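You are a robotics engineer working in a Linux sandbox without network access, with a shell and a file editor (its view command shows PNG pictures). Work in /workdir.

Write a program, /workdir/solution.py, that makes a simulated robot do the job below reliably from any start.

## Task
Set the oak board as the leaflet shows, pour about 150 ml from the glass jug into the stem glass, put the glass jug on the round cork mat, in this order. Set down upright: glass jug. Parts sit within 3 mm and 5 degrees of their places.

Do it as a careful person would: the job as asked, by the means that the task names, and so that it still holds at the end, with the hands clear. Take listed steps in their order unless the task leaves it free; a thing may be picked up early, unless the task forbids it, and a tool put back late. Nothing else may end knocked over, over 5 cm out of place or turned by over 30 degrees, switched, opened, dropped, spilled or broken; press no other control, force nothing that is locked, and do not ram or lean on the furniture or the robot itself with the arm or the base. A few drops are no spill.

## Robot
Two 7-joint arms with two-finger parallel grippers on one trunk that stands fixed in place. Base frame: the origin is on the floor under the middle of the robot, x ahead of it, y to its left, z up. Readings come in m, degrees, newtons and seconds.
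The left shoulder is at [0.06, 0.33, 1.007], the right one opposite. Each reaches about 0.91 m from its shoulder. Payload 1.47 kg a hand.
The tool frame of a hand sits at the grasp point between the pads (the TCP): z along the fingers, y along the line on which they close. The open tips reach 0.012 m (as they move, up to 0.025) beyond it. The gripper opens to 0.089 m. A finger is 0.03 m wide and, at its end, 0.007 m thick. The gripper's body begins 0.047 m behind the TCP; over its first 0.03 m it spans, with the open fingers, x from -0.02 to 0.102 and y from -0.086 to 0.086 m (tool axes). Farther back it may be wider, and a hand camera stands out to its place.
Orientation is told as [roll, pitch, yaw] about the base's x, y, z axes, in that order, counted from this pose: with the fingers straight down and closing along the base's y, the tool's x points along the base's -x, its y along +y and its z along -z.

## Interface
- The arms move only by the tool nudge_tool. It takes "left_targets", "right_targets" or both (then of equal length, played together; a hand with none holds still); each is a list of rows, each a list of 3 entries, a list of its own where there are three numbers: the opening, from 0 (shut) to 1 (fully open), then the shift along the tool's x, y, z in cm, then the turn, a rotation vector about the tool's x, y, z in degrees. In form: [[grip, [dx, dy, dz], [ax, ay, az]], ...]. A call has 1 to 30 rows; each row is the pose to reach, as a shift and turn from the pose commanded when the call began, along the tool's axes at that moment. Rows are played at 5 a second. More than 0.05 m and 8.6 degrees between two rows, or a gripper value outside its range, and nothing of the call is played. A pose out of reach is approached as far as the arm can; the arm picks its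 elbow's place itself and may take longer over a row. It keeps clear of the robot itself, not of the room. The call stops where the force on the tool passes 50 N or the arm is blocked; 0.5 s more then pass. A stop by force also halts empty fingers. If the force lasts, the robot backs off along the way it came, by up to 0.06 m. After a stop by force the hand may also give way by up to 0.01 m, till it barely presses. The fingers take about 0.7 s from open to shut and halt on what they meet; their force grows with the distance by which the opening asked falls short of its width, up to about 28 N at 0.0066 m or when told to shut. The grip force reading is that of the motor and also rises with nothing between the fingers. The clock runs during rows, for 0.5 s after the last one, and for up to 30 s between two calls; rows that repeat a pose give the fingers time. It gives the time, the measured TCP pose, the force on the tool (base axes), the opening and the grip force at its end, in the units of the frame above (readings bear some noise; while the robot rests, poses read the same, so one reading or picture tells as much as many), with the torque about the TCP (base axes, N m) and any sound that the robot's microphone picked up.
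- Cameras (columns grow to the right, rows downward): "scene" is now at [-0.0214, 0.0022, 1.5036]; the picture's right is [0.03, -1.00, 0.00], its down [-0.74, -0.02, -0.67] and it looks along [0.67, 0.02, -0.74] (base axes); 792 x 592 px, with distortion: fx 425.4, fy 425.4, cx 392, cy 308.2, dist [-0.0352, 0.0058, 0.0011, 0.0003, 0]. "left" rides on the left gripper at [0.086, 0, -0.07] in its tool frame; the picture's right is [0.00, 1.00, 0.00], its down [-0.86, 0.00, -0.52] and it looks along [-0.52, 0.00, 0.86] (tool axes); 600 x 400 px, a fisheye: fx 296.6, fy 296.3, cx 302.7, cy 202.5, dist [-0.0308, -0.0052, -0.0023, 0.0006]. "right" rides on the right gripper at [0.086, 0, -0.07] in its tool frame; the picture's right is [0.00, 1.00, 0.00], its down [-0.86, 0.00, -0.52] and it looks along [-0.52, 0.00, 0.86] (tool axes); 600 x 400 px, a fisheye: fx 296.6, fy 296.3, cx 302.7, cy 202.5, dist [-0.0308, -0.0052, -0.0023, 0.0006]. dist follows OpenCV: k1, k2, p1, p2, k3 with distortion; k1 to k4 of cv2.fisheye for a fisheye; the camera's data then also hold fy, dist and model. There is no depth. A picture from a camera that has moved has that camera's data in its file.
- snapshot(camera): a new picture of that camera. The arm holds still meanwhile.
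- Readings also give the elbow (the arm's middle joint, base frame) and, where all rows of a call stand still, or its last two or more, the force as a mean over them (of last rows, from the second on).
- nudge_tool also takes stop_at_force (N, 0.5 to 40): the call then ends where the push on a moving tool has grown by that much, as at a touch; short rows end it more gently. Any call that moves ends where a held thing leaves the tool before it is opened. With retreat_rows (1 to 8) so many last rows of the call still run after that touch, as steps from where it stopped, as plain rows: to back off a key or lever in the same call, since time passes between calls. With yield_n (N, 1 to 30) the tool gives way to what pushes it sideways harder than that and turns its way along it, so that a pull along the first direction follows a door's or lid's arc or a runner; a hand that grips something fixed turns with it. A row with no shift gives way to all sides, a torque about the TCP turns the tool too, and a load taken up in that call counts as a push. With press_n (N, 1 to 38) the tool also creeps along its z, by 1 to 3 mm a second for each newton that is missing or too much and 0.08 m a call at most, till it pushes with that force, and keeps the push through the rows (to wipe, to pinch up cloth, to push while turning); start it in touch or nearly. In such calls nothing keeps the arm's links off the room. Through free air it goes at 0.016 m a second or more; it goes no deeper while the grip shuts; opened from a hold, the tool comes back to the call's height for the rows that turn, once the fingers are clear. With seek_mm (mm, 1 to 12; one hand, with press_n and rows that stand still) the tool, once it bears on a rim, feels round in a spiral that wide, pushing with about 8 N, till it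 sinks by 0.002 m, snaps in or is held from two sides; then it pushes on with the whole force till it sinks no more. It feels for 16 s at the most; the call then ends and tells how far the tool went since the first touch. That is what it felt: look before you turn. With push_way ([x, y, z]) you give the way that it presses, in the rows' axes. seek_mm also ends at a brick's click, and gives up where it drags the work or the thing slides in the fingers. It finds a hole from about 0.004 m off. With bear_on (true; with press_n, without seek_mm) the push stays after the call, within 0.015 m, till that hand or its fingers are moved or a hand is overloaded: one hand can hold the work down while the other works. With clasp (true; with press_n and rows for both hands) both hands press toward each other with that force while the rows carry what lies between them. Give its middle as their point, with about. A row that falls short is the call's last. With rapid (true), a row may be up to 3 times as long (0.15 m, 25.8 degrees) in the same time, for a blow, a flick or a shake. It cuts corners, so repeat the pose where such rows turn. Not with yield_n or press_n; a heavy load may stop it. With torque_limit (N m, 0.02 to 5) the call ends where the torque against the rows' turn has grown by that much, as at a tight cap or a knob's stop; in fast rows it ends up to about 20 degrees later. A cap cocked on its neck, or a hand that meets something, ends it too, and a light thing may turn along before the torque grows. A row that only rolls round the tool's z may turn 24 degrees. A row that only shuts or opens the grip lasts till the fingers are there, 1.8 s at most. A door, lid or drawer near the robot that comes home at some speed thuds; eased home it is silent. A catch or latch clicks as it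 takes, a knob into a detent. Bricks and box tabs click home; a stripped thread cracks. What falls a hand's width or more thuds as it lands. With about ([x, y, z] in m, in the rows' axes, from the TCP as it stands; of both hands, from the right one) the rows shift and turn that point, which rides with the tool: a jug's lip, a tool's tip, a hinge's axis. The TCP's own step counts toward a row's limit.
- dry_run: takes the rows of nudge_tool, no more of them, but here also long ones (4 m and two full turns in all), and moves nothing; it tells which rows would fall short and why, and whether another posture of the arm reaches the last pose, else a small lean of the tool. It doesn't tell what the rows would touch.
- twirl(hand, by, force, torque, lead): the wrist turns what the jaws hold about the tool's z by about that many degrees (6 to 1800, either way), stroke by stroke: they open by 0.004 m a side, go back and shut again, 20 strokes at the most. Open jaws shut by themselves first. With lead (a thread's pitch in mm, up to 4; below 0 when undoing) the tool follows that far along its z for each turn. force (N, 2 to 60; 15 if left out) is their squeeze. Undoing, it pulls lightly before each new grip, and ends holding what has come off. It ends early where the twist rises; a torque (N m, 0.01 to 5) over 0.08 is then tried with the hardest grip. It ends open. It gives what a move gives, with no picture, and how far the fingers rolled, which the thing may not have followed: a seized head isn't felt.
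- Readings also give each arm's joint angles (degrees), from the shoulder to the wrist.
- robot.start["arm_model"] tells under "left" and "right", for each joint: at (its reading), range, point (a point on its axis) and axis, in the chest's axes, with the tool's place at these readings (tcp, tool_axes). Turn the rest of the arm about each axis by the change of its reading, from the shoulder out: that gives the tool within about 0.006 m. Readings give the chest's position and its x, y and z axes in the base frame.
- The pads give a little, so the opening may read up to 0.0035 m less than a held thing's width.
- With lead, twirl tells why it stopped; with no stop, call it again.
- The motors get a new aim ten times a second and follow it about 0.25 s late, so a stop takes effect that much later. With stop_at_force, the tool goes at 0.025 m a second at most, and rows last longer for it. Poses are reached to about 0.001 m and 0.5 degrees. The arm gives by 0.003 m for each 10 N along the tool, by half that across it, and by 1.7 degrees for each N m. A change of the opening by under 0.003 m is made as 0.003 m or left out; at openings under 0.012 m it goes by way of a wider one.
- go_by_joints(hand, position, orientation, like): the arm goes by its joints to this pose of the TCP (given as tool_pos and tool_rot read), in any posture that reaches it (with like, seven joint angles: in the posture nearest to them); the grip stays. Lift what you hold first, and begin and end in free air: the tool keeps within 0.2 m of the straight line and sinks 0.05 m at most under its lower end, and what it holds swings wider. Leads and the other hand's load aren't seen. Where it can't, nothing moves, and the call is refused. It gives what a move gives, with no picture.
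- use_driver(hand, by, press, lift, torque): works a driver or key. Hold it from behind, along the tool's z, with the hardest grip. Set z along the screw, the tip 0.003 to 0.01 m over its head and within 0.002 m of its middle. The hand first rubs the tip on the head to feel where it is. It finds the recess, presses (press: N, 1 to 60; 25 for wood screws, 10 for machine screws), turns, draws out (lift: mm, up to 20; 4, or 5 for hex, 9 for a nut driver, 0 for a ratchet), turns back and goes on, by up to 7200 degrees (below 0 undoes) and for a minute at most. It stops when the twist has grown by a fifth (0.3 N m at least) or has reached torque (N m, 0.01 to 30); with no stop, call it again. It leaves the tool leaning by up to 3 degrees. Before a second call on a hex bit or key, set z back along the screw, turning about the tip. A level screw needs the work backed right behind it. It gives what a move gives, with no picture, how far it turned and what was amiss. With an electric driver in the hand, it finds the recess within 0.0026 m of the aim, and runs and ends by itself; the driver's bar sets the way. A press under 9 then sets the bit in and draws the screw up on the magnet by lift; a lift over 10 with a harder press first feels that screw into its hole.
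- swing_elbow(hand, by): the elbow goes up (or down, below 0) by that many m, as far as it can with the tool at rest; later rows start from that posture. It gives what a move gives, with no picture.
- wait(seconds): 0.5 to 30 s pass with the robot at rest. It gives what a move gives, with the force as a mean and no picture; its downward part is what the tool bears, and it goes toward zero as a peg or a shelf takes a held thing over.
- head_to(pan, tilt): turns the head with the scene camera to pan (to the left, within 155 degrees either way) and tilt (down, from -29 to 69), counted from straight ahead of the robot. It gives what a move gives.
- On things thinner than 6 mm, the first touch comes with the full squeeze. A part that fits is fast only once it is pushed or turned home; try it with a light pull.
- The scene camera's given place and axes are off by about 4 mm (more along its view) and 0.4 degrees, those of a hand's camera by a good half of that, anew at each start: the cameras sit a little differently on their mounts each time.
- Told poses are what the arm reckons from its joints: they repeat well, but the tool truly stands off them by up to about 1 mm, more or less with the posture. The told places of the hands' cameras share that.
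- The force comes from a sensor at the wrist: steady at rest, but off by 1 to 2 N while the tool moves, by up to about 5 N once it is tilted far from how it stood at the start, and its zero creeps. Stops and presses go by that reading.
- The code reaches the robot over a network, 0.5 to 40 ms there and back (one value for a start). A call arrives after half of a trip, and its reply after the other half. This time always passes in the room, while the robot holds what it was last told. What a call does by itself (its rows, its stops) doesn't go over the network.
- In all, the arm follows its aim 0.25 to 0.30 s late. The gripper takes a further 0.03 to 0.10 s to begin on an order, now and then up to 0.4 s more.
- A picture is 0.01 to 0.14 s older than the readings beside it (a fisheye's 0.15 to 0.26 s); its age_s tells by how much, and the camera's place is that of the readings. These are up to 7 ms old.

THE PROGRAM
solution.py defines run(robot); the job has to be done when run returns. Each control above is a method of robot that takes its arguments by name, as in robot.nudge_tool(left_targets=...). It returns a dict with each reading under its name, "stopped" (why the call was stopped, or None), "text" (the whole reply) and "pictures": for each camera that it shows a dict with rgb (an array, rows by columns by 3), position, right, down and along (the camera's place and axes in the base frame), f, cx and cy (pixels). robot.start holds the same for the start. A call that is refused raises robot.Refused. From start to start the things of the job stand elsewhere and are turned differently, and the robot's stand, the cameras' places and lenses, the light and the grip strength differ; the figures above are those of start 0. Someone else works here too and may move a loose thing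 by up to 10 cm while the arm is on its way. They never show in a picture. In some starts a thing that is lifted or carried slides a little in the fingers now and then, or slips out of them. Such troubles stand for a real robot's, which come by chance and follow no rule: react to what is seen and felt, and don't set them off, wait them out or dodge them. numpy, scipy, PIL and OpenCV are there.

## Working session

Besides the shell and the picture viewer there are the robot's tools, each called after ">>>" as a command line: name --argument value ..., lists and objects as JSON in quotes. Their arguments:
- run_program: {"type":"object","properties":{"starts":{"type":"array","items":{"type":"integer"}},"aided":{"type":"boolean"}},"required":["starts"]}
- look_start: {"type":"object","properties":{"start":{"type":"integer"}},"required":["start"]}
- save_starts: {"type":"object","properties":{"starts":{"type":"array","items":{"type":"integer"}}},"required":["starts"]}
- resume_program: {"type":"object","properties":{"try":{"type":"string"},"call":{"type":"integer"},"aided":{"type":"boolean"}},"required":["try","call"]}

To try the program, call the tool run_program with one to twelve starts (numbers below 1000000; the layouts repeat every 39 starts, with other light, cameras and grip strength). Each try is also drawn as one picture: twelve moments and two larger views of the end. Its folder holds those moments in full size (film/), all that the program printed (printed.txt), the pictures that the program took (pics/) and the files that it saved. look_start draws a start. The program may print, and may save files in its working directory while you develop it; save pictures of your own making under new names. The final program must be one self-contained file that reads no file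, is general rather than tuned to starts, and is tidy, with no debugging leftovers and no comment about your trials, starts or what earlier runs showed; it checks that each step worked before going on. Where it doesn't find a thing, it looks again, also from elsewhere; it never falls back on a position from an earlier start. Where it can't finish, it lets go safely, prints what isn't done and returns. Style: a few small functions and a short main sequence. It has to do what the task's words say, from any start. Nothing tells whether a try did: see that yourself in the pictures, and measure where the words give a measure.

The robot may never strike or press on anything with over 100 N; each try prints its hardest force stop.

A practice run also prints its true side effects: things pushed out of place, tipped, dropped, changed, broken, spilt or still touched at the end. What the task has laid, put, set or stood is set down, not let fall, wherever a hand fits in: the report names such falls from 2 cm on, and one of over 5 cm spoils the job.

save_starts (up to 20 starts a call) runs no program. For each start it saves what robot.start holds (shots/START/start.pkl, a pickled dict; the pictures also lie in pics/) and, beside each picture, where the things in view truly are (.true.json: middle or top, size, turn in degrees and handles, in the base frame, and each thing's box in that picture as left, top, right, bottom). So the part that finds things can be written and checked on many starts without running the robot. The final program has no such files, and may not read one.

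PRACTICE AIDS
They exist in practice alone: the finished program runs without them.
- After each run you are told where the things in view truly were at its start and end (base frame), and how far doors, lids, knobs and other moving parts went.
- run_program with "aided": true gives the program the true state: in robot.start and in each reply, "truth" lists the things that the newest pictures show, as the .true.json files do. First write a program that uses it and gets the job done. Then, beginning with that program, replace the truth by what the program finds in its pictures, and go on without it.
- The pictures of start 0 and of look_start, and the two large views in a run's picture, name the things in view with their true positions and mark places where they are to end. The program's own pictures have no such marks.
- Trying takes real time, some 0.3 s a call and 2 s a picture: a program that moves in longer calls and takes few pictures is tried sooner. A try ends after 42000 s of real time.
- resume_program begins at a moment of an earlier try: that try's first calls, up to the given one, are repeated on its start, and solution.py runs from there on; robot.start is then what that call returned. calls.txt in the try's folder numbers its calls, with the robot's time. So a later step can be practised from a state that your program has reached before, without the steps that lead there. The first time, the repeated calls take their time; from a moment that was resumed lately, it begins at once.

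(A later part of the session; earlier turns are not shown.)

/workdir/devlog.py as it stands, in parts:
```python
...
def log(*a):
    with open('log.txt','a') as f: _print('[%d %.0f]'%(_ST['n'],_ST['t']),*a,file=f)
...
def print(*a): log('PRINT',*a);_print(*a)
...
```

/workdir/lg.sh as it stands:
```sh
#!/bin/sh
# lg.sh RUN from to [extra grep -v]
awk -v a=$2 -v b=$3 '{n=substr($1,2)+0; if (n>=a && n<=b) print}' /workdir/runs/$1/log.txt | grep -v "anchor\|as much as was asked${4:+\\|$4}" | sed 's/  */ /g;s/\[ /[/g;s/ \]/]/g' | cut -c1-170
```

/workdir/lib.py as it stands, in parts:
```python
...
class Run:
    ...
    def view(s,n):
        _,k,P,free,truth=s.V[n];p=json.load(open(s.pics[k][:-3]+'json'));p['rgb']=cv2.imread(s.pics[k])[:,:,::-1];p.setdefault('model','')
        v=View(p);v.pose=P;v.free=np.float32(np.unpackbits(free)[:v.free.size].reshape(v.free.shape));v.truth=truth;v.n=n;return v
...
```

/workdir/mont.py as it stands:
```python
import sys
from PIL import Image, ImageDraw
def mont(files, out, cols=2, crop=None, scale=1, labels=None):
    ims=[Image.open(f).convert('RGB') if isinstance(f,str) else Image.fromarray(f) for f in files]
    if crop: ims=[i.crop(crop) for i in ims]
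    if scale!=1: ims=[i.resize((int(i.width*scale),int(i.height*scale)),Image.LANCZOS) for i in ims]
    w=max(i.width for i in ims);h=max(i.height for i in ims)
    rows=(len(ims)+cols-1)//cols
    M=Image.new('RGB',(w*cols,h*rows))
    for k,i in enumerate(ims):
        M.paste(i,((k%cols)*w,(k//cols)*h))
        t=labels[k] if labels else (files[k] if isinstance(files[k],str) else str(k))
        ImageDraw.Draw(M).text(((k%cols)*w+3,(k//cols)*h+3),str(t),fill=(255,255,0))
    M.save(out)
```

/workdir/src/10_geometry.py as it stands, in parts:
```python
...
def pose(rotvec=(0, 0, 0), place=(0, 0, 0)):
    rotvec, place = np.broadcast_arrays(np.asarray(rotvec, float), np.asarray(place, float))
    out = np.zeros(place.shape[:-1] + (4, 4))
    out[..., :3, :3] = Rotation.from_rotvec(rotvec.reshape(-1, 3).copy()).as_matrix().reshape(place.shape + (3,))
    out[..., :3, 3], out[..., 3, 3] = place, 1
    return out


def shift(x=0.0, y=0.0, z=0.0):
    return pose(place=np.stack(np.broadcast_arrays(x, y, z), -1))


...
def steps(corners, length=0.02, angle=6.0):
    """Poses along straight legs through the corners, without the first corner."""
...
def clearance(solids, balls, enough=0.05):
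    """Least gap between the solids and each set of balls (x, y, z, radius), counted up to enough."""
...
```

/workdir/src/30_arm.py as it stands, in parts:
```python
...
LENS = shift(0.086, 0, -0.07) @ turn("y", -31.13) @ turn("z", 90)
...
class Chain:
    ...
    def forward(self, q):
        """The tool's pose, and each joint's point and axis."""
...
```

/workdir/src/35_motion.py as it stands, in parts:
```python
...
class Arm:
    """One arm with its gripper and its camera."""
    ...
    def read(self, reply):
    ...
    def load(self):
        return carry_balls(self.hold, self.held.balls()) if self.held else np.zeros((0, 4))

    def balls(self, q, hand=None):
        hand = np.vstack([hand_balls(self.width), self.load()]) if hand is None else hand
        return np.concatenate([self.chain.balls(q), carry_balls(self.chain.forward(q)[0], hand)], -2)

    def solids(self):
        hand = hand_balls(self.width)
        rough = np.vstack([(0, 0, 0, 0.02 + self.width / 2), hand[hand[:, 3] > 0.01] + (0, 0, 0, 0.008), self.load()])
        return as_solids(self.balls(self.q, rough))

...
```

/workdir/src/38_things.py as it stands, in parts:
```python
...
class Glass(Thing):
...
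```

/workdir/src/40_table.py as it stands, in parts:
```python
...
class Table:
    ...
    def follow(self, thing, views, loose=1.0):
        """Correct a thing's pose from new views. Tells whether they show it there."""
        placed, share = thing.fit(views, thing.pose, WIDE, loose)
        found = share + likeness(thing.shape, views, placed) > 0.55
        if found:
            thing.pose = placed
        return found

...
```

>>> run_program --starts '[0,1,2,3,5,8,10,15,16,22,31,32]' --aided true

```text
start 0: the program ran to its end; ended at 1039 s after 536 calls; force stops 0; side effects: none; picture: runs/024_start0/film.png
truly, at the start (base frame, m): oak board middle [0.729, 0.115, 0.752], turned -98.0 degrees; stem glass middle [0.669, 0.39, 0.833], turned 175.0 degrees; jar of sesame seeds middle [0.567, -0.343, 0.79], turned -106.0 degrees; jar of hemp seeds middle [0.63, -0.267, 0.79], turned -75.0 degrees; jar of chia seeds middle [0.745, -0.366, 0.79], turned 89.0 degrees; covered dish of goji berries middle [0.484, -0.123, 0.762], turned 6.0 degrees; garnish strawberry middle [0.654, -0.357, 0.761], turned 39.0 degrees; wooden seed scoop middle [0.582, -0.218, 0.762], turned 82.0 degrees; red paper straw middle [0.743, 0.545, 0.759], turned -95.0 degrees; green paper straw middle [0.739, 0.505, 0.759], turned -95.0 degrees; glass jug middle [0.803, 0.378, 0.808], turned -95.0 degrees; round cork mat top [0.533, 0.054, 0.748], turned -101.0 degrees
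truly, at the end (base frame, m): oak board middle [0.729, 0.115, 0.752], turned -98.0 degrees; stem glass middle [0.669, 0.39, 0.833], turned 175.0 degrees; jar of sesame seeds middle [0.769, 0.11, 0.792], turned 172.0 degrees; jar of hemp seeds middle [0.761, 0.048, 0.792], turned 6.0 degrees; jar of chia seeds middle [0.752, -0.013, 0.792], turned 157.0 degrees; covered dish of goji berries middle [0.681, 0.009, 0.772], turned -32.0 degrees; garnish strawberry middle [0.684, 0.072, 0.763], turned 84.0 degrees; wooden seed scoop middle [0.693, 0.124, 0.796], turned -6.0 degrees; red paper straw middle [0.743, 0.545, 0.759], turned -95.0 degrees; green paper straw middle [0.739, 0.505, 0.759], turned -95.0 degrees; glass jug middle [0.803, 0.378, 0.808], turned -95.0 degrees; round cork mat top [0.533, 0.054, 0.748], turned -101.0 degrees
Trouble: no way to take the strawberry
Trouble: no way to take the strawberry
Trouble: no way to take the strawberry
Trouble: no way to take the scoop
Trouble: no way to take the scoop
Trouble: no way to take the scoop
Trouble: no way to take the scoop
Not done: set the scoop, set the glass, set the red straw, set the green straw, pour 150 ml, put the jug on the cork mat

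start 1: the program ran to its end; ended at 900 s after 524 calls; force stops 0; side effects: none; picture: runs/024_start1/film.png
truly, at the start (base frame, m): oak board middle [0.782, -0.016, 0.752], turned -98.0 degrees; stem glass middle [0.588, 0.409, 0.833], turned 98.0 degrees; jar of sesame seeds middle [0.643, -0.469, 0.79], turned -151.0 degrees; jar of hemp seeds middle [0.727, -0.281, 0.79], turned 57.0 degrees; jar of chia seeds middle [0.557, -0.456, 0.79], turned -143.0 degrees; covered dish of goji berries middle [0.724, -0.362, 0.77], turned -54.0 degrees; garnish strawberry middle [0.632, -0.365, 0.761], turned 155.0 degrees; wooden seed scoop middle [0.564, -0.336, 0.762], turned 85.0 degrees; red paper straw middle [0.755, 0.372, 0.759], turned -172.0 degrees; green paper straw middle [0.716, 0.367, 0.759], turned -172.0 degrees; glass jug middle [0.606, 0.276, 0.808], turned -172.0 degrees; round cork mat top [0.585, 0.0, 0.748], turned -98.0 degrees
truly, at the end (base frame, m): oak board middle [0.782, -0.016, 0.752], turned -98.0 degrees; stem glass middle [0.585, 0.409, 0.833], turned 99.0 degrees; jar of sesame seeds middle [0.821, -0.022, 0.792], turned -11.0 degrees; jar of hemp seeds middle [0.812, -0.084, 0.792], turned 123.0 degrees; jar of chia seeds middle [0.804, -0.145, 0.792], turned 58.0 degrees; covered dish of goji berries middle [0.731, -0.123, 0.772], turned -26.0 degrees; garnish strawberry middle [0.737, -0.06, 0.763], turned 7.0 degrees; wooden seed scoop middle [0.745, -0.007, 0.796], turned -26.0 degrees; red paper straw middle [0.753, 0.373, 0.759], turned -171.0 degrees; green paper straw middle [0.714, 0.367, 0.759], turned -172.0 degrees; glass jug middle [0.605, 0.275, 0.808], turned -172.0 degrees; round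 cork mat top [0.585, 0.0, 0.748], turned -98.0 degrees; dark grey board middle [0.652, -0.37, 0.749], turned -94.0 degrees; dark grey board middle [0.653, 0.358, 0.749], turned 98.0 degrees
Trouble: the fingers did not find the scoop
Trouble: no way to take the scoop
Trouble: no way to take the scoop
Trouble: no way to take the scoop
Not done: set the scoop, set the glass, set the red straw, set the green straw, pour 150 ml, put the jug on the cork mat

start 2: the program ran to its end; ended at 697 s after 356 calls; force stops 0; side effects: none; picture: runs/024_start2/film.png
truly, at the start (base frame, m): oak board middle [0.731, 0.051, 0.752], turned -88.0 degrees; stem glass middle [0.646, 0.323, 0.833], turned -158.0 degrees; jar of sesame seeds middle [0.634, -0.211, 0.79], turned -2.0 degrees; jar of hemp seeds middle [0.595, -0.068, 0.76], turned 178.0 degrees; jar of chia seeds middle [0.7, -0.25, 0.79], turned -90.0 degrees; covered dish of goji berries middle [0.54, -0.383, 0.767], turned -72.0 degrees; garnish strawberry middle [0.662, -0.151, 0.761], turned -148.0 degrees; wooden seed scoop middle [0.53, -0.221, 0.762], turned 89.0 degrees; red paper straw middle [0.642, 0.495, 0.759], turned -68.0 degrees; green paper straw middle [0.657, 0.458, 0.759], turned -68.0 degrees; glass jug middle [0.771, 0.373, 0.808], turned -68.0 degrees; round cork mat top [0.554, 0.029, 0.748], turned -110.0 degrees
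truly, at the end (base frame, m): oak board middle [0.731, 0.051, 0.752], turned -88.0 degrees; stem glass middle [0.731, 0.168, 0.789], turned -153.0 degrees; jar of sesame seeds middle [0.772, 0.052, 0.792], turned 26.0 degrees; jar of hemp seeds middle [0.772, -0.011, 0.792], turned -129.0 degrees; jar of chia seeds middle [0.775, -0.072, 0.792], turned -15.0 degrees; covered dish of goji berries middle [0.7, -0.062, 0.772], turned 107.0 degrees; garnish strawberry middle [0.696, 0.0, 0.767], turned 162.0 degrees; wooden seed scoop middle [0.53, -0.221, 0.762], turned 76.0 degrees; red paper straw middle [0.642, 0.495, 0.759], turned -68.0 degrees; green paper straw middle [0.657, 0.458, 0.759], turned -68.0 degrees; glass jug middle [0.771, 0.373, 0.808], turned -68.0 degrees; round cork mat top [0.554, 0.029, 0.748], turned -110.0 degrees; dark grey board middle [0.68, 0.401, 0.749], turned -158.0 degrees
Trouble: no way to take the strawberry
Trouble: no way to take the strawberry
Trouble: no way to take the strawberry
Trouble: no way to take the strawberry
Trouble: no way to take the strawberry
Not done: set the strawberry, set the scoop, set the glass, set the red straw, set the green straw, pour 150 ml, put the jug on the cork mat

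start 3: the program ran to its end; ended at 767 s after 416 calls; force stops 0; side effects: serve berry broken; picture: runs/024_start3/film.png
truly, at the start (base frame, m): oak board middle [0.61, 0.017, 0.752], turned -86.0 degrees; stem glass middle [0.487, 0.282, 0.833], turned -169.0 degrees; jar of sesame seeds middle [0.415, -0.408, 0.79], turned 178.0 degrees; jar of hemp seeds middle [0.581, -0.207, 0.79], turned 61.0 degrees; jar of chia seeds middle [0.473, -0.49, 0.76], turned -4.0 degrees; covered dish of goji berries middle [0.604, -0.304, 0.77], turned 23.0 degrees; garnish strawberry middle [0.485, -0.288, 0.761], turned -129.0 degrees; wooden seed scoop middle [0.422, -0.27, 0.762], turned 81.0 degrees; red paper straw middle [0.515, 0.452, 0.759], turned -79.0 degrees; green paper straw middle [0.523, 0.412, 0.759], turned -79.0 degrees; glass jug middle [0.619, 0.308, 0.808], turned -79.0 degrees; round cork mat top [0.431, 0.0, 0.748], turned -97.0 degrees
truly, at the end (base frame, m): oak board middle [0.61, 0.017, 0.752], turned -86.0 degrees; stem glass middle [0.487, 0.282, 0.833], turned -169.0 degrees; jar of sesame seeds middle [0.65, 0.02, 0.792], turned 79.0 degrees; jar of hemp seeds middle [0.655, -0.042, 0.792], turned -15.0 degrees; jar of chia seeds middle [0.659, -0.104, 0.792], turned -170.0 degrees; covered dish of goji berries middle [0.585, -0.097, 0.772], turned -93.0 degrees; garnish strawberry middle [0.577, -0.036, 0.763], turned -76.0 degrees; wooden seed scoop middle [0.421, -0.27, 0.762], turned 19.0 degrees; red paper straw middle [0.515, 0.452, 0.759], turned -79.0 degrees; green paper straw middle [0.523, 0.412, 0.759], turned -79.0 degrees; glass jug middle [0.619, 0.308, 0.808], turned -79.0 degrees;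 round cork mat top [0.431, 0.0, 0.748], turned -97.0 degrees; dark grey board middle [0.535, 0.353, 0.749], turned -169.0 degrees; dark grey board middle [0.508, -0.31, 0.749], turned -97.0 degrees
Trouble: no way to take the strawberry
Trouble: no way to take the strawberry
Trouble: no way to take the strawberry
Trouble: no way to take the strawberry
Trouble: no way to take the strawberry
Not done: set the strawberry, set the scoop, set the glass, set the red straw, set the green straw, pour 150 ml, put the jug on the cork mat

start 5: the program ran to its end; ended at 705 s after 361 calls; force stops 0; side effects: none; picture: runs/024_start5/film.png
truly, at the start (base frame, m): oak board middle [0.665, -0.063, 0.752], turned -88.0 degrees; stem glass middle [0.633, 0.412, 0.833], turned 43.0 degrees; jar of sesame seeds middle [0.556, -0.501, 0.79], turned 127.0 degrees; jar of hemp seeds middle [0.484, -0.471, 0.79], turned 0.0 degrees; jar of chia seeds middle [0.654, -0.333, 0.79], turned 26.0 degrees; covered dish of goji berries middle [0.574, -0.39, 0.77], turned -123.0 degrees; garnish strawberry middle [0.53, -0.268, 0.757], turned -75.0 degrees; wooden seed scoop middle [0.48, -0.371, 0.762], turned 89.0 degrees; red paper straw middle [0.699, 0.254, 0.759], turned 133.0 degrees; green paper straw middle [0.672, 0.283, 0.759], turned 133.0 degrees; glass jug middle [0.535, 0.32, 0.808], turned 133.0 degrees; round cork mat top [0.48, -0.044, 0.748], turned -88.0 degrees
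truly, at the end (base frame, m): oak board middle [0.665, -0.063, 0.752], turned -88.0 degrees; stem glass middle [0.633, 0.412, 0.833], turned 43.0 degrees; jar of sesame seeds middle [0.705, -0.062, 0.792], turned -167.0 degrees; jar of hemp seeds middle [0.707, -0.125, 0.792], turned -89.0 degrees; jar of chia seeds middle [0.709, -0.186, 0.792], turned -27.0 degrees; covered dish of goji berries middle [0.635, -0.176, 0.772], turned 53.0 degrees; garnish strawberry middle [0.629, -0.115, 0.763], turned 98.0 degrees; wooden seed scoop middle [0.48, -0.371, 0.762], turned 85.0 degrees; red paper straw middle [0.699, 0.254, 0.759], turned 133.0 degrees; green paper straw middle [0.672, 0.283, 0.759], turned 133.0 degrees; glass jug middle [0.535, 0.32, 0.808], turned 133.0 degrees; round cork mat top [0.48, -0.044, 0.748], turned -88.0 degrees; dark grey board middle [0.57, -0.4, 0.749], turned -90.0 degrees; dark grey board middle [0.63, 0.327, 0.749], turned 43.0 degrees
Trouble: no way to take the strawberry
Trouble: no way to take the strawberry
Trouble: no way to take the strawberry
Trouble: no way to take the strawberry
Trouble: no way to take the strawberry
Not done: set the strawberry, set the scoop, set the glass, set the red straw, set the green straw, pour 150 ml, put the jug on the cork mat

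start 8: the program ran to its end; ended at 765 s after 403 calls; force stops 0; side effects: none; picture: runs/024_start8/film.png
truly, at the start (base frame, m): oak board middle [0.698, 0.015, 0.752], turned -92.0 degrees; stem glass middle [0.632, 0.297, 0.833], turned -128.0 degrees; jar of sesame seeds middle [0.819, -0.462, 0.76], turned -87.0 degrees; jar of hemp seeds middle [0.683, -0.29, 0.79], turned -166.0 degrees; jar of chia seeds middle [0.669, -0.427, 0.79], turned -151.0 degrees; covered dish of goji berries middle [0.547, -0.462, 0.77], turned 10.0 degrees; garnish strawberry middle [0.577, -0.217, 0.757], turned -5.0 degrees; wooden seed scoop middle [0.53, -0.321, 0.762], turned 89.0 degrees; red paper straw middle [0.543, 0.444, 0.759], turned -38.0 degrees; green paper straw middle [0.575, 0.419, 0.759], turned -38.0 degrees; glass jug middle [0.716, 0.402, 0.808], turned -38.0 degrees; round cork mat top [0.522, -0.103, 0.748], turned -82.0 degrees
truly, at the end (base frame, m): oak board middle [0.698, 0.015, 0.752], turned -92.0 degrees; stem glass middle [0.632, 0.297, 0.833], turned -128.0 degrees; jar of sesame seeds middle [0.739, 0.014, 0.792], turned -101.0 degrees; jar of hemp seeds middle [0.736, -0.048, 0.792], turned -80.0 degrees; jar of chia seeds middle [0.733, -0.109, 0.792], turned -65.0 degrees; covered dish of goji berries middle [0.661, -0.096, 0.772], turned 57.0 degrees; garnish strawberry middle [0.656, -0.035, 0.763], turned -160.0 degrees; wooden seed scoop middle [0.53, -0.321, 0.762], turned 81.0 degrees; red paper straw middle [0.543, 0.444, 0.759], turned -38.0 degrees; green paper straw middle [0.575, 0.419, 0.759], turned -38.0 degrees; glass jug middle [0.716, 0.402, 0.808], turned -38.0 degrees; round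 cork mat top [0.522, -0.103, 0.748], turned -82.0 degrees; dark grey board middle [0.623, 0.381, 0.749], turned -128.0 degrees; dark grey board middle [0.62, -0.35, 0.749], turned -90.0 degrees
Trouble: no way to take the strawberry
Trouble: no way to take the strawberry
Trouble: no way to take the strawberry
Trouble: no way to take the strawberry
Trouble: no way to take the strawberry
Not done: set the strawberry, set the scoop, set the glass, set the red straw, set the green straw, pour 150 ml, put the jug on the cork mat

start 10: the program ran to its end; ended at 971 s after 558 calls; force stops 0; side effects: none; picture: runs/024_start10/film.png
truly, at the start (base frame, m): oak board middle [0.642, -0.036, 0.752], turned -89.0 degrees; stem glass middle [0.713, 0.386, 0.833], turned 3.0 degrees; jar of sesame seeds middle [0.594, -0.41, 0.79], turned 103.0 degrees; jar of hemp seeds middle [0.339, -0.477, 0.76], turned 98.0 degrees; jar of chia seeds middle [0.597, -0.288, 0.79], turned 116.0 degrees; covered dish of goji berries middle [0.524, -0.309, 0.77], turned -69.0 degrees; garnish strawberry middle [0.618, -0.465, 0.761], turned -89.0 degrees; wooden seed scoop middle [0.436, -0.373, 0.762], turned 94.0 degrees; red paper straw middle [0.663, 0.221, 0.759], turned 93.0 degrees; green paper straw middle [0.661, 0.261, 0.759], turned 93.0 degrees; glass jug middle [0.579, 0.378, 0.808], turned 93.0 degrees; round cork mat top [0.441, 0.014, 0.748], turned -99.0 degrees
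truly, at the end (base frame, m): oak board middle [0.642, -0.036, 0.752], turned -89.0 degrees; stem glass middle [0.713, 0.386, 0.833], turned 3.0 degrees; jar of sesame seeds middle [0.683, -0.035, 0.792], turned -101.0 degrees; jar of hemp seeds middle [0.684, -0.099, 0.792], turned 61.0 degrees; jar of chia seeds middle [0.686, -0.159, 0.792], turned 74.0 degrees; covered dish of goji berries middle [0.611, -0.149, 0.772], turned 89.0 degrees; garnish strawberry middle [0.606, -0.088, 0.763], turned -37.0 degrees; wooden seed scoop middle [0.604, -0.033, 0.796], turned -82.0 degrees; red paper straw middle [0.663, 0.221, 0.759], turned 93.0 degrees; green paper straw middle [0.661, 0.261, 0.759], turned 93.0 degrees; glass jug middle [0.579, 0.378, 0.808], turned 93.0 degrees; round cork mat top [0.441, 0.014, 0.748], turned -99.0 degrees; dark grey board middle [0.529, -0.393, 0.749], turned -85.0 degrees; dark grey board middle [0.657, 0.322, 0.749], turned 3.0 degrees
Trouble: the scoop does not show in close views
Trouble: no way to take the scoop
Trouble: no way to take the scoop
Trouble: no way to take the scoop
Trouble: no way to take the scoop
Not done: set the scoop, set the glass, set the red straw, set the green straw, pour 150 ml, put the jug on the cork mat

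start 15: the program ran to its end; ended at 1243 s after 724 calls; force stops 0; side effects: none; picture: runs/024_start15/film.png
truly, at the start (base frame, m): oak board middle [0.569, 0.011, 0.752], turned -87.0 degrees; stem glass middle [0.469, 0.448, 0.833], turned 53.0 degrees; jar of sesame seeds middle [0.525, -0.335, 0.79], turned 147.0 degrees; jar of hemp seeds middle [0.535, -0.263, 0.79], turned -73.0 degrees; jar of chia seeds middle [0.393, -0.388, 0.79], turned 32.0 degrees; covered dish of goji berries middle [0.447, -0.275, 0.77], turned -115.0 degrees; garnish strawberry middle [0.409, -0.179, 0.761], turned 92.0 degrees; wooden seed scoop middle [0.375, -0.268, 0.762], turned 90.0 degrees; red paper straw middle [0.561, 0.303, 0.759], turned 143.0 degrees; green paper straw middle [0.529, 0.327, 0.759], turned 143.0 degrees; glass jug middle [0.388, 0.341, 0.808], turned 143.0 degrees; round cork mat top [0.388, 0.014, 0.748], turned -75.0 degrees
truly, at the end (base frame, m): oak board middle [0.569, 0.011, 0.752], turned -87.0 degrees; stem glass middle [0.469, 0.448, 0.833], turned 53.0 degrees; jar of sesame seeds middle [0.609, 0.013, 0.792], turned -46.0 degrees; jar of hemp seeds middle [0.611, -0.049, 0.792], turned 123.0 degrees; jar of chia seeds middle [0.615, -0.111, 0.792], turned 1.0 degrees; covered dish of goji berries middle [0.541, -0.102, 0.772], turned 25.0 degrees; garnish strawberry middle [0.534, -0.038, 0.763], turned -32.0 degrees; wooden seed scoop middle [0.531, 0.014, 0.796], turned -49.0 degrees; red paper straw middle [0.561, 0.303, 0.759], turned 143.0 degrees; green paper straw middle [0.529, 0.327, 0.759], turned 143.0 degrees; glass jug middle [0.388, 0.341, 0.808], turned 143.0 degrees; round cork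 mat top [0.388, 0.014, 0.748], turned -75.0 degrees; dark grey board middle [0.48, 0.364, 0.749], turned 53.0 degrees; dark grey board middle [0.465, -0.294, 0.749], turned -88.0 degrees
Trouble: the chia jar slipped out of the hand
Trouble: no way to take the strawberry
Trouble: no way to take the strawberry
Trouble: no way to take the strawberry
Trouble: no way to take the strawberry
Trouble: the scoop does not show in close views
Trouble: no way to take the scoop
Trouble: the scoop does not show in close views
Trouble: the scoop does not show in close views
Trouble: no way to take the scoop
Not done: set the scoop, set the glass, set the red straw, set the green straw, pour 150 ml, put the jug on the cork mat

start 16: the program ran to its end; ended at 992 s after 571 calls; force stops 0; side effects: serve scoop is still touched; picture: runs/024_start16/film.png
truly, at the start (base frame, m): oak board middle [0.67, -0.082, 0.752], turned -94.0 degrees; stem glass middle [0.679, 0.304, 0.833], turned -19.0 degrees; jar of sesame seeds middle [0.69, -0.494, 0.79], turned 33.0 degrees; jar of hemp seeds middle [0.532, -0.213, 0.76], turned -7.0 degrees; jar of chia seeds middle [0.604, -0.36, 0.79], turned -38.0 degrees; covered dish of goji berries middle [0.561, -0.454, 0.77], turned 123.0 degrees; garnish strawberry middle [0.519, -0.541, 0.757], turned -7.0 degrees; wooden seed scoop middle [0.501, -0.373, 0.762], turned 85.0 degrees; red paper straw middle [0.569, 0.172, 0.759], turned 71.0 degrees; green paper straw middle [0.582, 0.21, 0.759], turned 71.0 degrees; glass jug middle [0.553, 0.348, 0.808], turned 71.0 degrees; round cork mat top [0.46, -0.037, 0.748], turned -86.0 degrees
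truly, at the end (base frame, m): oak board middle [0.67, -0.082, 0.752], turned -94.0 degrees; stem glass middle [0.679, 0.304, 0.833], turned -19.0 degrees; jar of sesame seeds middle [0.709, -0.086, 0.792], turned 75.0 degrees; jar of hemp seeds middle [0.705, -0.147, 0.792], turned 5.0 degrees; jar of chia seeds middle [0.7, -0.209, 0.792], turned -123.0 degrees; covered dish of goji berries middle [0.629, -0.191, 0.772], turned 130.0 degrees; garnish strawberry middle [0.63, -0.131, 0.763], turned 52.0 degrees; wooden seed scoop middle [0.611, -0.359, 0.877], turned -119.0 degrees; red paper straw middle [0.569, 0.172, 0.759], turned 71.0 degrees; green paper straw middle [0.582, 0.21, 0.759], turned 71.0 degrees; glass jug middle [0.553, 0.348, 0.808], turned 71.0 degrees; round cork mat top [0.46, -0.037, 0.748], turned -86.0 degrees; dark grey board middle [0.588, -0.434, 0.749], turned -89.0 degrees; serving leaflet middle [0.879, -0.115, 0.873], turned -91.0 degrees; round cork mat middle [0.46, -0.037, 0.744], turned -86.0 degrees
Trouble: no way to take the strawberry
Trouble: no way to take the strawberry
Trouble: no way to take the strawberry
Trouble: the right hand fell 11 mm and 0 degrees short (stopped in row 7 (right hand): the held thing left the tool; the commanded pose is now the measured one)
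Trouble: no way to take the scoop
Not done: set the scoop, set the glass, set the red straw, set the green straw, pour 150 ml, put the jug on the cork mat

start 22: the program ran to its end; ended at 992 s after 553 calls; force stops 0; side effects: none; picture: runs/024_start22/film.png
truly, at the start (base frame, m): oak board middle [0.644, 0.099, 0.752], turned -89.0 degrees; stem glass middle [0.694, 0.412, 0.833], turned -79.0 degrees; jar of sesame seeds middle [0.398, -0.066, 0.76], turned 177.0 degrees; jar of hemp seeds middle [0.614, -0.188, 0.79], turned -155.0 degrees; jar of chia seeds middle [0.507, -0.307, 0.79], turned -13.0 degrees; covered dish of goji berries middle [0.586, -0.384, 0.767], turned -9.0 degrees; garnish strawberry middle [0.453, -0.319, 0.761], turned -94.0 degrees; wooden seed scoop middle [0.43, -0.221, 0.762], turned 89.0 degrees; red paper straw middle [0.525, 0.439, 0.759], turned 11.0 degrees; green paper straw middle [0.564, 0.447, 0.759], turned 11.0 degrees; glass jug middle [0.668, 0.544, 0.808], turned 11.0 degrees; round cork mat top [0.445, 0.12, 0.748], turned -111.0 degrees
truly, at the end (base frame, m): oak board middle [0.644, 0.099, 0.752], turned -89.0 degrees; stem glass middle [0.694, 0.412, 0.833], turned -79.0 degrees; jar of sesame seeds middle [0.684, 0.1, 0.792], turned 165.0 degrees; jar of hemp seeds middle [0.685, 0.038, 0.792], turned -95.0 degrees; jar of chia seeds middle [0.686, -0.025, 0.792], turned -101.0 degrees; covered dish of goji berries middle [0.612, -0.013, 0.772], turned 121.0 degrees; garnish strawberry middle [0.607, 0.049, 0.763], turned -23.0 degrees; wooden seed scoop middle [0.605, 0.103, 0.796], turned -32.0 degrees; red paper straw middle [0.525, 0.439, 0.759], turned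 11.0 degrees; green paper straw middle [0.564, 0.447, 0.759], turned 11.0 degrees; glass jug middle [0.668, 0.544, 0.808], turned 11.0 degrees; round cork mat top [0.445, 0.12, 0.748], turned -111.0 degrees; dark grey board middle [0.624, 0.459, 0.749], turned -79.0 degrees; dark grey board middle [0.52, -0.25, 0.749], turned -90.0 degrees
Trouble: no way to take the strawberry
Trouble: no way to take the strawberry
Trouble: no way to take the scoop
Trouble: no way to take the scoop
Trouble: no way to take the scoop
Trouble: no way to take the scoop
Not done: set the scoop, set the glass, set the red straw, set the green straw, pour 150 ml, put the jug on the cork mat

start 31: the program ran to its end; ended at 685 s after 379 calls; force stops 0; side effects: none; picture: runs/024_start31/film.png
truly, at the start (base frame, m): oak board middle [0.657, 0.111, 0.752], turned -85.0 degrees; stem glass middle [0.526, 0.53, 0.833], turned 82.0 degrees; jar of sesame seeds middle [0.544, -0.434, 0.76], turned -1.0 degrees; jar of hemp seeds middle [0.63, -0.197, 0.79], turned 31.0 degrees; jar of chia seeds middle [0.56, -0.194, 0.79], turned -29.0 degrees; covered dish of goji berries middle [0.474, -0.119, 0.768], turned -155.0 degrees; garnish strawberry middle [0.584, -0.095, 0.751], turned -180.0 degrees; wooden seed scoop middle [0.48, -0.222, 0.762], turned 89.0 degrees; red paper straw middle [0.677, 0.448, 0.759], turned 172.0 degrees; green paper straw middle [0.637, 0.453, 0.759], turned 172.0 degrees; glass jug middle [0.507, 0.397, 0.808], turned 172.0 degrees; round cork mat top [0.472, 0.106, 0.748], turned -86.0 degrees
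truly, at the end (base frame, m): oak board middle [0.657, 0.111, 0.752], turned -85.0 degrees; stem glass middle [0.526, 0.53, 0.833], turned 82.0 degrees; jar of sesame seeds middle [0.697, 0.113, 0.792], turned -164.0 degrees; jar of hemp seeds middle [0.702, 0.052, 0.792], turned 111.0 degrees; jar of chia seeds middle [0.707, -0.009, 0.792], turned 47.0 degrees; covered dish of goji berries middle [0.633, -0.004, 0.772], turned 69.0 degrees; garnish strawberry middle [0.617, 0.059, 0.766], turned 69.0 degrees; wooden seed scoop middle [0.48, -0.222, 0.762], turned 82.0 degrees; red paper straw middle [0.677, 0.448, 0.759], turned 172.0 degrees; green paper straw middle [0.637, 0.453, 0.759], turned 172.0 degrees; glass jug middle [0.507, 0.397, 0.808], turned 172.0 degrees; round cork mat top [0.472, 0.106, 0.748], turned -86.0 degrees; dark grey board middle [0.577, 0.462, 0.749], turned 82.0 degrees
Trouble: the strawberry is no longer where it was
Trouble: no way to take the strawberry
Trouble: no way to take the strawberry
Trouble: no way to take the strawberry
Not done: set the strawberry, set the scoop, set the glass, set the red straw, set the green straw, pour 150 ml, put the jug on the cork mat

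start 32: the program ran to its end; ended at 707 s after 361 calls; force stops 0; side effects: serve berry broken; picture: runs/024_start32/film.png
truly, at the start (base frame, m): oak board middle [0.631, -0.079, 0.752], turned 91.0 degrees; stem glass middle [0.581, 0.314, 0.833], turned -4.0 degrees; jar of sesame seeds middle [0.619, -0.46, 0.79], turned 19.0 degrees; jar of hemp seeds middle [0.575, -0.306, 0.79], turned -105.0 degrees; jar of chia seeds middle [0.398, -0.484, 0.79], turned 102.0 degrees; covered dish of goji berries middle [0.527, -0.403, 0.77], turned -151.0 degrees; garnish strawberry middle [0.508, -0.521, 0.761], turned 14.0 degrees; wooden seed scoop middle [0.448, -0.374, 0.762], turned 81.0 degrees; red paper straw middle [0.509, 0.158, 0.759], turned 86.0 degrees; green paper straw middle [0.512, 0.198, 0.759], turned 86.0 degrees; glass jug middle [0.447, 0.324, 0.808], turned 86.0 degrees; round cork mat top [0.434, -0.095, 0.748], turned -102.0 degrees
truly, at the end (base frame, m): oak board middle [0.631, -0.079, 0.752], turned 91.0 degrees; stem glass middle [0.581, 0.314, 0.833], turned -4.0 degrees; jar of sesame seeds middle [0.592, -0.08, 0.792], turned -63.0 degrees; jar of hemp seeds middle [0.59, -0.017, 0.792], turned -14.0 degrees; jar of chia seeds middle [0.59, 0.044, 0.792], turned 24.0 degrees; covered dish of goji berries middle [0.663, 0.034, 0.772], turned -3.0 degrees; garnish strawberry middle [0.669, -0.029, 0.763], turned 85.0 degrees; wooden seed scoop middle [0.447, -0.374, 0.762], turned 19.0 degrees; red paper straw middle [0.509, 0.158, 0.759], turned 86.0 degrees; green paper straw middle [0.512, 0.198, 0.759], turned 86.0 degrees; glass jug middle [0.447, 0.324, 0.808], turned 86.0 degrees; round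 cork mat top [0.434, -0.095, 0.748], turned -102.0 degrees; dark grey board middle [0.533, -0.415, 0.749], turned -98.0 degrees; dark grey board middle [0.516, 0.259, 0.749], turned -4.0 degrees
Trouble: no way to take the strawberry
Trouble: no way to take the strawberry
Trouble: no way to take the strawberry
Trouble: no way to take the strawberry
Trouble: no way to take the strawberry
Not done: set the strawberry, set the scoop, set the glass, set the red straw, set the green straw, pour 150 ml, put the jug on the cork mat
```

```bash
cd /workdir; grep -h "MOVED" runs/024_*/log.txt -H | sed 's/runs.024_start//;s/.log.txt//;s/  */ /g' | cut -c1-120| head -20; for s in 0 1 2 3 5 8 10 15 16 22 31 32; do echo == $s; awk '/plan strawberry/{p=1} /follow scoop/{p=0} p' runs/024_start$s/log.txt | grep "plan\|closed\|seated\|SEATS\|hold" | sed 's/  */ /g;s/\[ /[/g;s/ \]/]/g;s/strawberry//;s/narrow.*sh//' | cut -c1-95 | awk '!/seated/||c++<1' | awk '!/hold/||d++%2' | head -7; done
```

```text
1:[478 747] MOVED stem glass [-3. 0. 0.] since 470 tilt 0
16:[431 738] MOVED wooden seed scoop [ 2. -38. -1.] since 423 tilt 94
2:[260 409] MOVED stem glass [ 66. -159. -44.] since 252 tilt 80
2:[302 504] MOVED stem glass [ -2. -15. 10.] since 298 tilt 92
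2:[305 508] MOVED stem glass [19. 8. -9.] since 302 tilt 79
2:[319 559] MOVED stem glass [6. 8. 0.] since 316 tilt 79
2:[323 564] MOVED stem glass [-12. -5. -1.] since 319 tilt 79
2:[349 657] MOVED stem glass [8. 8. 0.] since 345 tilt 80
22:[156 252] MOVED garnish strawberry [36. 82. 0.] since 153 tilt 0
3:[212 342] MOVED covered dish of goji berries [-34. 47. 0.] since 209 tilt 0
== 0
[258 420] plan  cost 3.91 right 0.029 pitch 75 camup 0.3 z 0.032 [-0. 15. -4. 112. 7. 38. -19.]
[269 439] closed 27.5 F 1.5
[279 455] hold err [-0.1 -0.3 0.3]  0.32 slid [0.3 0.3 -0.8] tilt 0.2/0.0 w 27.5 F 1.4
[298 483] not seated  [-6.1 2.7 14.] [21.9 116.9 -2.7] err [1. -0.2 -0.3] tilt 0.0/0
[298 483] plan  cost 3.40 left 0.029 pitch 90 camup -0.0 z 0.031 [61. 22. -11. 108. -46. 64. -7
[298 483] plan  cost 4.24 right 0.029 pitch 60 camup 0.5 z 0.032 [-6. 23. 18. 103. 3. 43. 142.]
[298 483] plan  cost 3.91 right 0.029 pitch 75 camup 0.3 z 0.032 [5. 22. 10. 103. -10. 41. 16.]
== 1
[280 448] plan  cost 4.11 right 0.029 pitch 30 camup 0.9 z 0.027 [-32. 57. 6. 59. 42. 101. -129
[289 464] closed 28.0 F 1.9
[300 486] hold err [-0.8 0. 0.2]  0.48 slid [0.3 0.1 0.5] tilt 0.3/1.0 w 28.0 F 1.9
[317 510] SEATS  [-1. -0.7 -1.4] [-0.1 0. -168.7] err [-0. 0.1 1.4] tilt 0.0/0
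== 2
[252 394] plan  cost 3.93 left 0.029 pitch 45 camup 0.7 z 0.030 [66. 41. -26. 89. -38. 25. 79.]
[265 416] closed 27.3 F 1.3
[275 434] hold err [-2.3 -2.6 -0.8]  0.40 SLID [3.2 1.1 1.2] tilt 0.4/0.0 w 27.3 F 1.1
[294 464] not seated  [0.2 7.4 5.5] [33.7 14.8 -73.] err [-1.3 0.6 -2.5] tilt 0.0/36
[294 464] plan  cost 4.22 left 0.029 pitch 45 camup 0.7 z 0.030 [26. 36. 9. 74. -6. 80. 90.] 0.
[294 464] plan  cost 3.93 left 0.029 pitch 45 camup 0.7 z 0.030 [32. 28. 5. 88. -12. 70. -149.]
[294 464] plan  cost 4.03 right 0.029 pitch 75 camup 0.3 z 0.032 [6. 45. -25. 84. 74. 91. -131.
== 3
[316 479] plan  cost 3.51 right 0.029 pitch 90 camup -0.0 z 0.031 [33. -4. -26. 131. -2. 52. 10
[333 506] closed 24.3 F 0.9
[343 523] hold err [0.6 -0. 0.4]  0.24 slid [-1.1 -0.6 -0.5] tilt 0.4/1.0 w 24.3 F 1.3
[360 547] not seated  [6.2 4.8 14.7] [124.5 53.9 -83.2] err [-0.4 0.4 1.4] tilt 0.0/0
[360 547] plan  cost 3.41 right 0.029 pitch 90 camup -0.0 z 0.031 [78. 21. -15. 109. -39. 72. -
[360 547] plan  cost 3.43 right 0.029 pitch 90 camup -0.0 z 0.031 [66. 50. -16. 61. -15. 106. -
[360 547] plan  cost 3.45 left 0.029 pitch 90 camup -0.0 z 0.031 [78. 21. -15. 109. -39. 72. -3
== 5
[264 411] plan  cost 3.54 right 0.029 pitch 30 camup 0.9 z 0.027 [2. 36. -9. 80. 22. 96. -128.]
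[273 431] closed 28.0 F 1.6
[283 451] hold err [-0.6 -0.2 1.5]  0.49 slid [0.5 0. -0.3] tilt 0.3/4.0 w 28.0 F 1.2
[300 476] not seated  [2.3 8.3 14.] [84.6 82.9 -68.9] err [0.4 1.9 0.1] tilt 0.1/0
[300 476] plan  cost 3.60 right 0.029 pitch 30 camup 0.9 z 0.027 [32. 31. 5. 83. -6. 85. 138.] 
[300 476] plan  cost 3.53 right 0.029 pitch 30 camup 0.9 z 0.027 [-12. 5. 10. 128. -1. 28. 34.]
[300 476] plan  cost 3.59 right 0.029 pitch 30 camup 0.9 z 0.027 [-10. 5. 10. 128. -3. 28. 38.]
== 8
[308 477] plan  cost 3.29 right 0.029 pitch 90 camup 0.0 z 0.031 [4. 31. 26. 90. -35. 81. 107.]
[318 494] closed 28.0 F 1.3
[328 514] hold err [1.6 -0.4 0.]  0.39 slid [-1.1 -0.2 0.3] tilt 0.0/3.0 w 28.0 F 1.3
[344 538] not seated  [5.4 0.4 -0.7] [-18.9 6.9 163.7] err [2.9 3.1 1.2] tilt 0.1/0
[344 538] plan  cost 3.36 right 0.029 pitch 90 camup 0.0 z 0.031 [35. 12. -9. 112. 2. 56. -101.
[344 538] plan  cost 3.67 right 0.029 pitch 30 camup 0.9 z 0.027 [40. -0. -11. 133. -17. 31. 8.
[344 538] plan  cost 3.76 right 0.029 pitch 45 camup 0.7 z 0.030 [7. 31. 1. 83. -6. 76. 66.] 0.
== 10
[328 500] plan  cost 3.42 right 0.029 pitch 90 camup 0.0 z 0.031 [-9. 22. -5. 97. 2. 60. -97.] 
[337 519] closed 28.1 F 1.3
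[347 535] hold err [1. -0.1 0.3]  0.28 slid [-0.5 -0.2 -0.1] tilt 0.0/0.0 w 28.1 F 0.2
[364 561] SEATS  [-1.2 0.6 -1.] [0. -0. 174.7] err [0.3 2.5 1.4] tilt 0.0/0
== 15
[293 459] plan  cost 3.40 right 0.029 pitch 90 camup -0.0 z 0.031 [22. -14. 0. 141. 0. 52. -58.
[302 476] closed 28.0 F 2.0
[312 494] hold err [-0.6 -0. -0.4]  0.40 slid [0.3 -0.4 0.2] tilt 0.2/0.0 w 28.0 F 2.1
[330 521] not seated  [6.1 -0.2 15.5] [145.8 12.3 -69.2] err [0.9 -1.2 0.5] tilt 0.0/0
[330 521] plan  cost 3.16 right 0.029 pitch 90 camup 0.0 z 0.031 [-8. 36. 4. 84. 25. 96. -145.]
[330 521] plan  cost 3.74 right 0.029 pitch 90 camup 0.0 z 0.031 [24. -10. -14. 149. -115. 10. 
[330 521] plan  cost 3.56 right 0.029 pitch 30 camup 0.9 z 0.027 [19. -16. -3. 150. -12. 28. -1
== 16
[327 499] plan  cost 3.50 right 0.029 pitch 90 camup 0.0 z 0.031 [-58. 42. 16. 82. 28. 92. -134
[336 515] closed 28.1 F 2.1
[346 532] hold err [-0.3 -0.6 1.1]  0.21 slid [0.3 -0.1 0.3] tilt 0.4/4.0 w 28.1 F 1.8
[363 558] not seated  [-6.8 6.2 3.7] [14.8 53.4 -43.3] err [-2.1 2.2 -0.5] tilt 0.0/0
[363 558] plan  cost 3.53 right 0.029 pitch 90 camup 0.0 z 0.031 [-10. 30. -15. 96. 48. 83. -13
[363 558] plan  cost 3.30 right 0.029 pitch 90 camup 0.0 z 0.031 [20. -0. -22. 158. -3. -22. 2.
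[363 558] plan  cost 3.60 right 0.029 pitch 90 camup 0.0 z 0.031 [-28. 43. 11. 75. 35. 81. -105
== 22
[270 410] plan  cost 3.46 right 0.029 pitch 90 camup -0.0 z 0.031 [22. -1. -9. 128. -0. 53. 128
[279 426] closed 27.9 F 1.3
[289 443] hold err [-0.2 -0.6 0.6]  0.48 slid [-0.3 -0.1 -1.1] tilt 0.3/0.0 w 27.9 F 1.6
[309 473] not seated  [9.7 -0.8 16.3] [154.1 -20.4 -81.9] err [-0.1 -0.6 1.6] tilt 0.0/0
[309 473] plan  cost 3.34 left 0.029 pitch 90 camup 0.0 z 0.031 [8. 45. 17. 68. 6. 109. -141.] 
[309 473] plan  cost 4.00 right 0.029 pitch 30 camup 0.9 z 0.027 [25. 5. -7. 128. -9. 29. -10.]
[309 473] plan  cost 3.44 right 0.029 pitch 90 camup -0.0 z 0.031 [79. 7. -39. 131. -54. 53. -7
== 31
[251 397] plan  cost 3.44 right 0.029 pitch 90 camup 0.0 z 0.031 [26. 14. -12. 110. 4. 57. -108
[251 397] plan  cost 3.31 right 0.029 pitch 90 camup 0.0 z 0.031 [35. 7. 4. 146. 70. -28. -24.]
[251 397] plan  cost 3.44 right 0.029 pitch 90 camup 0.0 z 0.031 [27. 19. -12. 103. 4. 58. -126
[251 397] plan  cost 3.47 right 0.029 pitch 90 camup 0.0 z 0.031 [-25. 24. 20. 107. 42. 63. -10
[251 397] plan  cost 3.69 right 0.029 pitch 90 camup 0.0 z 0.031 [9. 2. 0. 137. 86. 24. -98.] 0
[251 397] plan  cost 3.96 right 0.029 pitch 30 camup 0.9 z 0.027 [7. 8. 8. 124. -12. 30. 60.] 0
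[251 397] plan  cost 4.02 right 0.029 pitch -30 camup 0.9 z 0.005 [25. 28. 6. 90. -14. 67. -60.
== 32
[258 403] plan  cost 3.40 right 0.029 pitch 90 camup -0.0 z 0.031 [-26. 7. 2. 119. -0. 54. -89.
[273 429] closed 25.3 F 3.6
[283 447] hold err [0. -0.8 0.5]  0.34 slid [-0.5 0.7 -0.8] tilt 0.3/0.0 w 25.3 F 3.9
[300 469] not seated  [-8.2 7. 13.9] [38.3 109.3 -32.] err [1.9 -0.2 0.9] tilt 0.1/0
[300 469] plan  cost 4.06 right 0.029 pitch 45 camup 0.7 z 0.030 [46. 6. -9. 118. -8. 63. 51.] 
[300 469] plan  cost 3.46 right 0.029 pitch 90 camup -0.0 z 0.031 [13. 22. -5. 105. 36. 85. 54.
[300 469] plan  cost 3.39 right 0.029 pitch 90 camup 0.0 z 0.031 [16. -4. -8. 142. 60. 53. -110
```

```bash
cd /workdir && ./lg.sh 024_start22 148 162 | cut -c1-120; ./lg.sh 024_start3 200 216| cut -c1-120; echo; awk '$1>=252 && $1<=261' runs/024_start2/calls.txt | cut -c1-260; ./lg.sh 024_start2 252 262; echo; awk '$1>=470 && $1<=478' runs/024_start1/calls.txt | cut -c1-260;  ./lg.sh 024_start1 470 478 | tail -4; awk '$1>=323 && $1<=333' runs/024_start3/calls.txt | cut -c1-160; ls runs/024_start2 runs/024_start2/film
```

```text
[153 247] follow chia jar True score 0.61 share 0.64 err [0.5 0.6 1.5] tilt 0.0/0 0.0s
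[156 252] MOVED garnish strawberry [36. 82. 0.] since 153 tilt 0
[156 252] closed 39.6 F 25.2
[209 339] follow chia jar True score 0.59 share 0.48 err [1.3 0.1 2.3] tilt 0.3/0 0.1s
[209 339] SEATS chia jar [-0.5 0.1 1.3] [0. -0. -75.1] err [0.7 0.2 1.1] tilt 0.0/0
[212 342] MOVED covered dish of goji berries [-34. 47. 0.] since 209 tilt 0

252 393.6 s snapshot
253 396.9 s go_by_joints
254 397.9 s wait
255 400.6 s go_by_joints
256 401.6 s wait
257 403.8 s nudge_tool
258 407.6 s nudge_tool
259 408.6 s wait
260 408.6 s snapshot
261 412.1 s nudge_tool
[252 394] follow strawberry True score 0.72 share 0.73 err [-0.3 0.3 0.1] tilt 3.0/0 0.1s
[252 394] plan strawberry cost 3.93 left 0.029 pitch 45 camup 0.7 z 0.030 [66. 41. -26. 89. -38. 25. 79.] 1.0s
[260 409] MOVED stem glass [66. -159. -44.] since 252 tilt 80
[260 409] follow strawberry True score 0.52 share 0.79 err [1. 1.8 0.4] tilt 0.0/0 0.0s

470 731.5 s snapshot
471 735.1 s nudge_tool
472 736.5 s nudge_tool
473 737.8 s nudge_tool
474 740.4 s nudge_tool
475 743.7 s nudge_tool
476 745.9 s go_by_joints
477 746.9 s wait
478 747.0 s snapshot
[470 732] follow scoop True score 0.20 share 0.36 err [-37.9 411.9 -31.7] tilt 87.8/0 0.0s
[474 740] PRINT Trouble: the fingers did not find the scoop
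[478 747] MOVED stem glass [-3. 0. 0.] since 470 tilt 0
323 493.0 s nudge_tool
324 494.3 s nudge_tool
325 495.7 s nudge_tool
326 497.1 s nudge_tool
327 498.4 s nudge_tool
328 500.1 s nudge_tool
329 501.4 s nudge_tool
330 502.8 s nudge_tool
331 504.2 s nudge_tool
332 505.6 s nudge_tool
333 505.6 s snapshot
runs/024_start2:
calls.txt
film
film.png
log.pkl
log.txt
pics
printed.txt
solution.py

runs/024_start2/film:
00_0s.png
01_18s.png
02_81s.png
03_106s.png
04_138s.png
05_174s.png
06_248s.png
07_309s.png
08_383s.png
09_496s.png
10_643s.png
11_697s.png
```

```bash
cd /workdir && cat > q.py <<'EOF'
from lib import *
R=Run('024_start2');st=pickle.load(open('shots/2/start.pkl','rb'))
class Rb: start=st
a=Arm(Rb,'left');G=Glass('g');G.pose=[f for f in R.fits if f[1]=='glass'][0][2];print(G.pose[:3,3]);print(open(R.dir+'/log.txt').read()[:1300])
q=np.radians([66,41,-26,89,-38,25,79]);v=R.view(260);T=v.pose@inv(LENS)
tr_,ok=a.chain.follow(q,steps([a.chain.forward(q)[0],T,T@shift(z=.06)]))
for x in tr_[::2]: print(np.degrees(x).round(),(1000*clearance(G.solids(),a.chain.balls(x)[:,None],.2)).round(),(1000*clearance(G.solids(),a.balls(x)[-7:,None],.2)).round())
ims=[np.uint8(R.view(n).rgb) for n in (252,260)]+[cv2.imread(R.dir+'/film/%s.png'%f)[:,:,::-1] for f in ('08_383s','09_496s')]
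mont([cv2.resize(i,(750,500)) for i in ims],'v/a.png',2)
EOF
python3 q.py
```

```text
[0.648 0.325 0.749]
[6 7] find board True score 0.47 share 0.72 err [-8.8  0.3 -0.2] tilt 0.0/0 0.9s
[29 36] find left mat True score 0.76 share 0.40 err [ 0.5  2.8 -5.2] tilt 0.0/0 1.6s
[29 36] find right mat True score 0.71 share 0.50 err [ -60.5 -649.9   -5.2] tilt 0.0/0 1.5s
[29 36] find leaflet True score 0.63 share 0.58 at [854.7 -41.3 740.2] tilt 0.0 3.0s
[29 36] find cork mat True score 0.86 share 0.58 err [ 0.2  1.4 -3.6] tilt 0.0/0 2.0s
[29 36] find jug True score 0.71 share 0.52 err [-17.2  -3.5   1.6] tilt 0.5/0 1.7s
[29 36] find sesame jar True score 0.57 share 0.47 err [0.3 1.7 2.2] tilt 1.4/0 3.0s
[29 36] find hemp jar True score 0.63 share 0.39 err [-0.6  2.5  1.9] tilt 87.5/90 3.1s
[29 36] find chia jar True score 0.75 share 0.63 err [-0.4  1.9  1.8] tilt 0.8/0 3.1s
[29 36] find goji dish True score 0.78 share 0.54 err [-0.5  0.2  0.5] tilt 10.8/14 2.4s
[29 36] find strawberry True score 0.48 share 0.55 err [0.4 1.4 0.9] tilt 9.2/0 2.4s
[29 36] find scoop True score 0.79 share 0.77 err [-0.4  0.4  1.4] tilt 94.0/95 3.3s
[29 36] find glass True score 0.44 share 0.49 err [2.1 2.6 0.7] tilt 0.4/0 2.0s
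[29 36] find red straw True score 0.69 share 0.47 err [ 0.2  2.4 -1.9] tilt 90.2/90 4.8s
[29 36] find green straw True score 0.66 share 0.34 err [ 0.4  2.4 -0.8] tilt 89.6/90 4.8s
[39 79]
[ 66.  41. -26.  89. -38.  25.  79.] [200. 200. 200. 200. 200. 200.] [200. 200. 200. 200. 200. 200. 200.]
[ 67.  45. -27.  89. -39.  22.  83.] [200. 200. 200. 200. 200. 200.] [200. 200. 200. 200. 200. 200. 200.]
[ 67.  50. -28.  88. -39.  20.  86.] [200. 200. 200. 200. 200. 200.] [200. 200. 200. 200. 200. 200. 200.]
[ 64.  55. -27.  82. -38.  19.  85.] [200. 200. 200. 200. 200. 200.] [200. 200. 200. 200. 200. 200. 200.]
[ 60.  60. -26.  76. -37.  19.  84.] [200. 200. 200. 200. 200. 200.] [200. 200. 200. 200. 200. 200. 200.]
```

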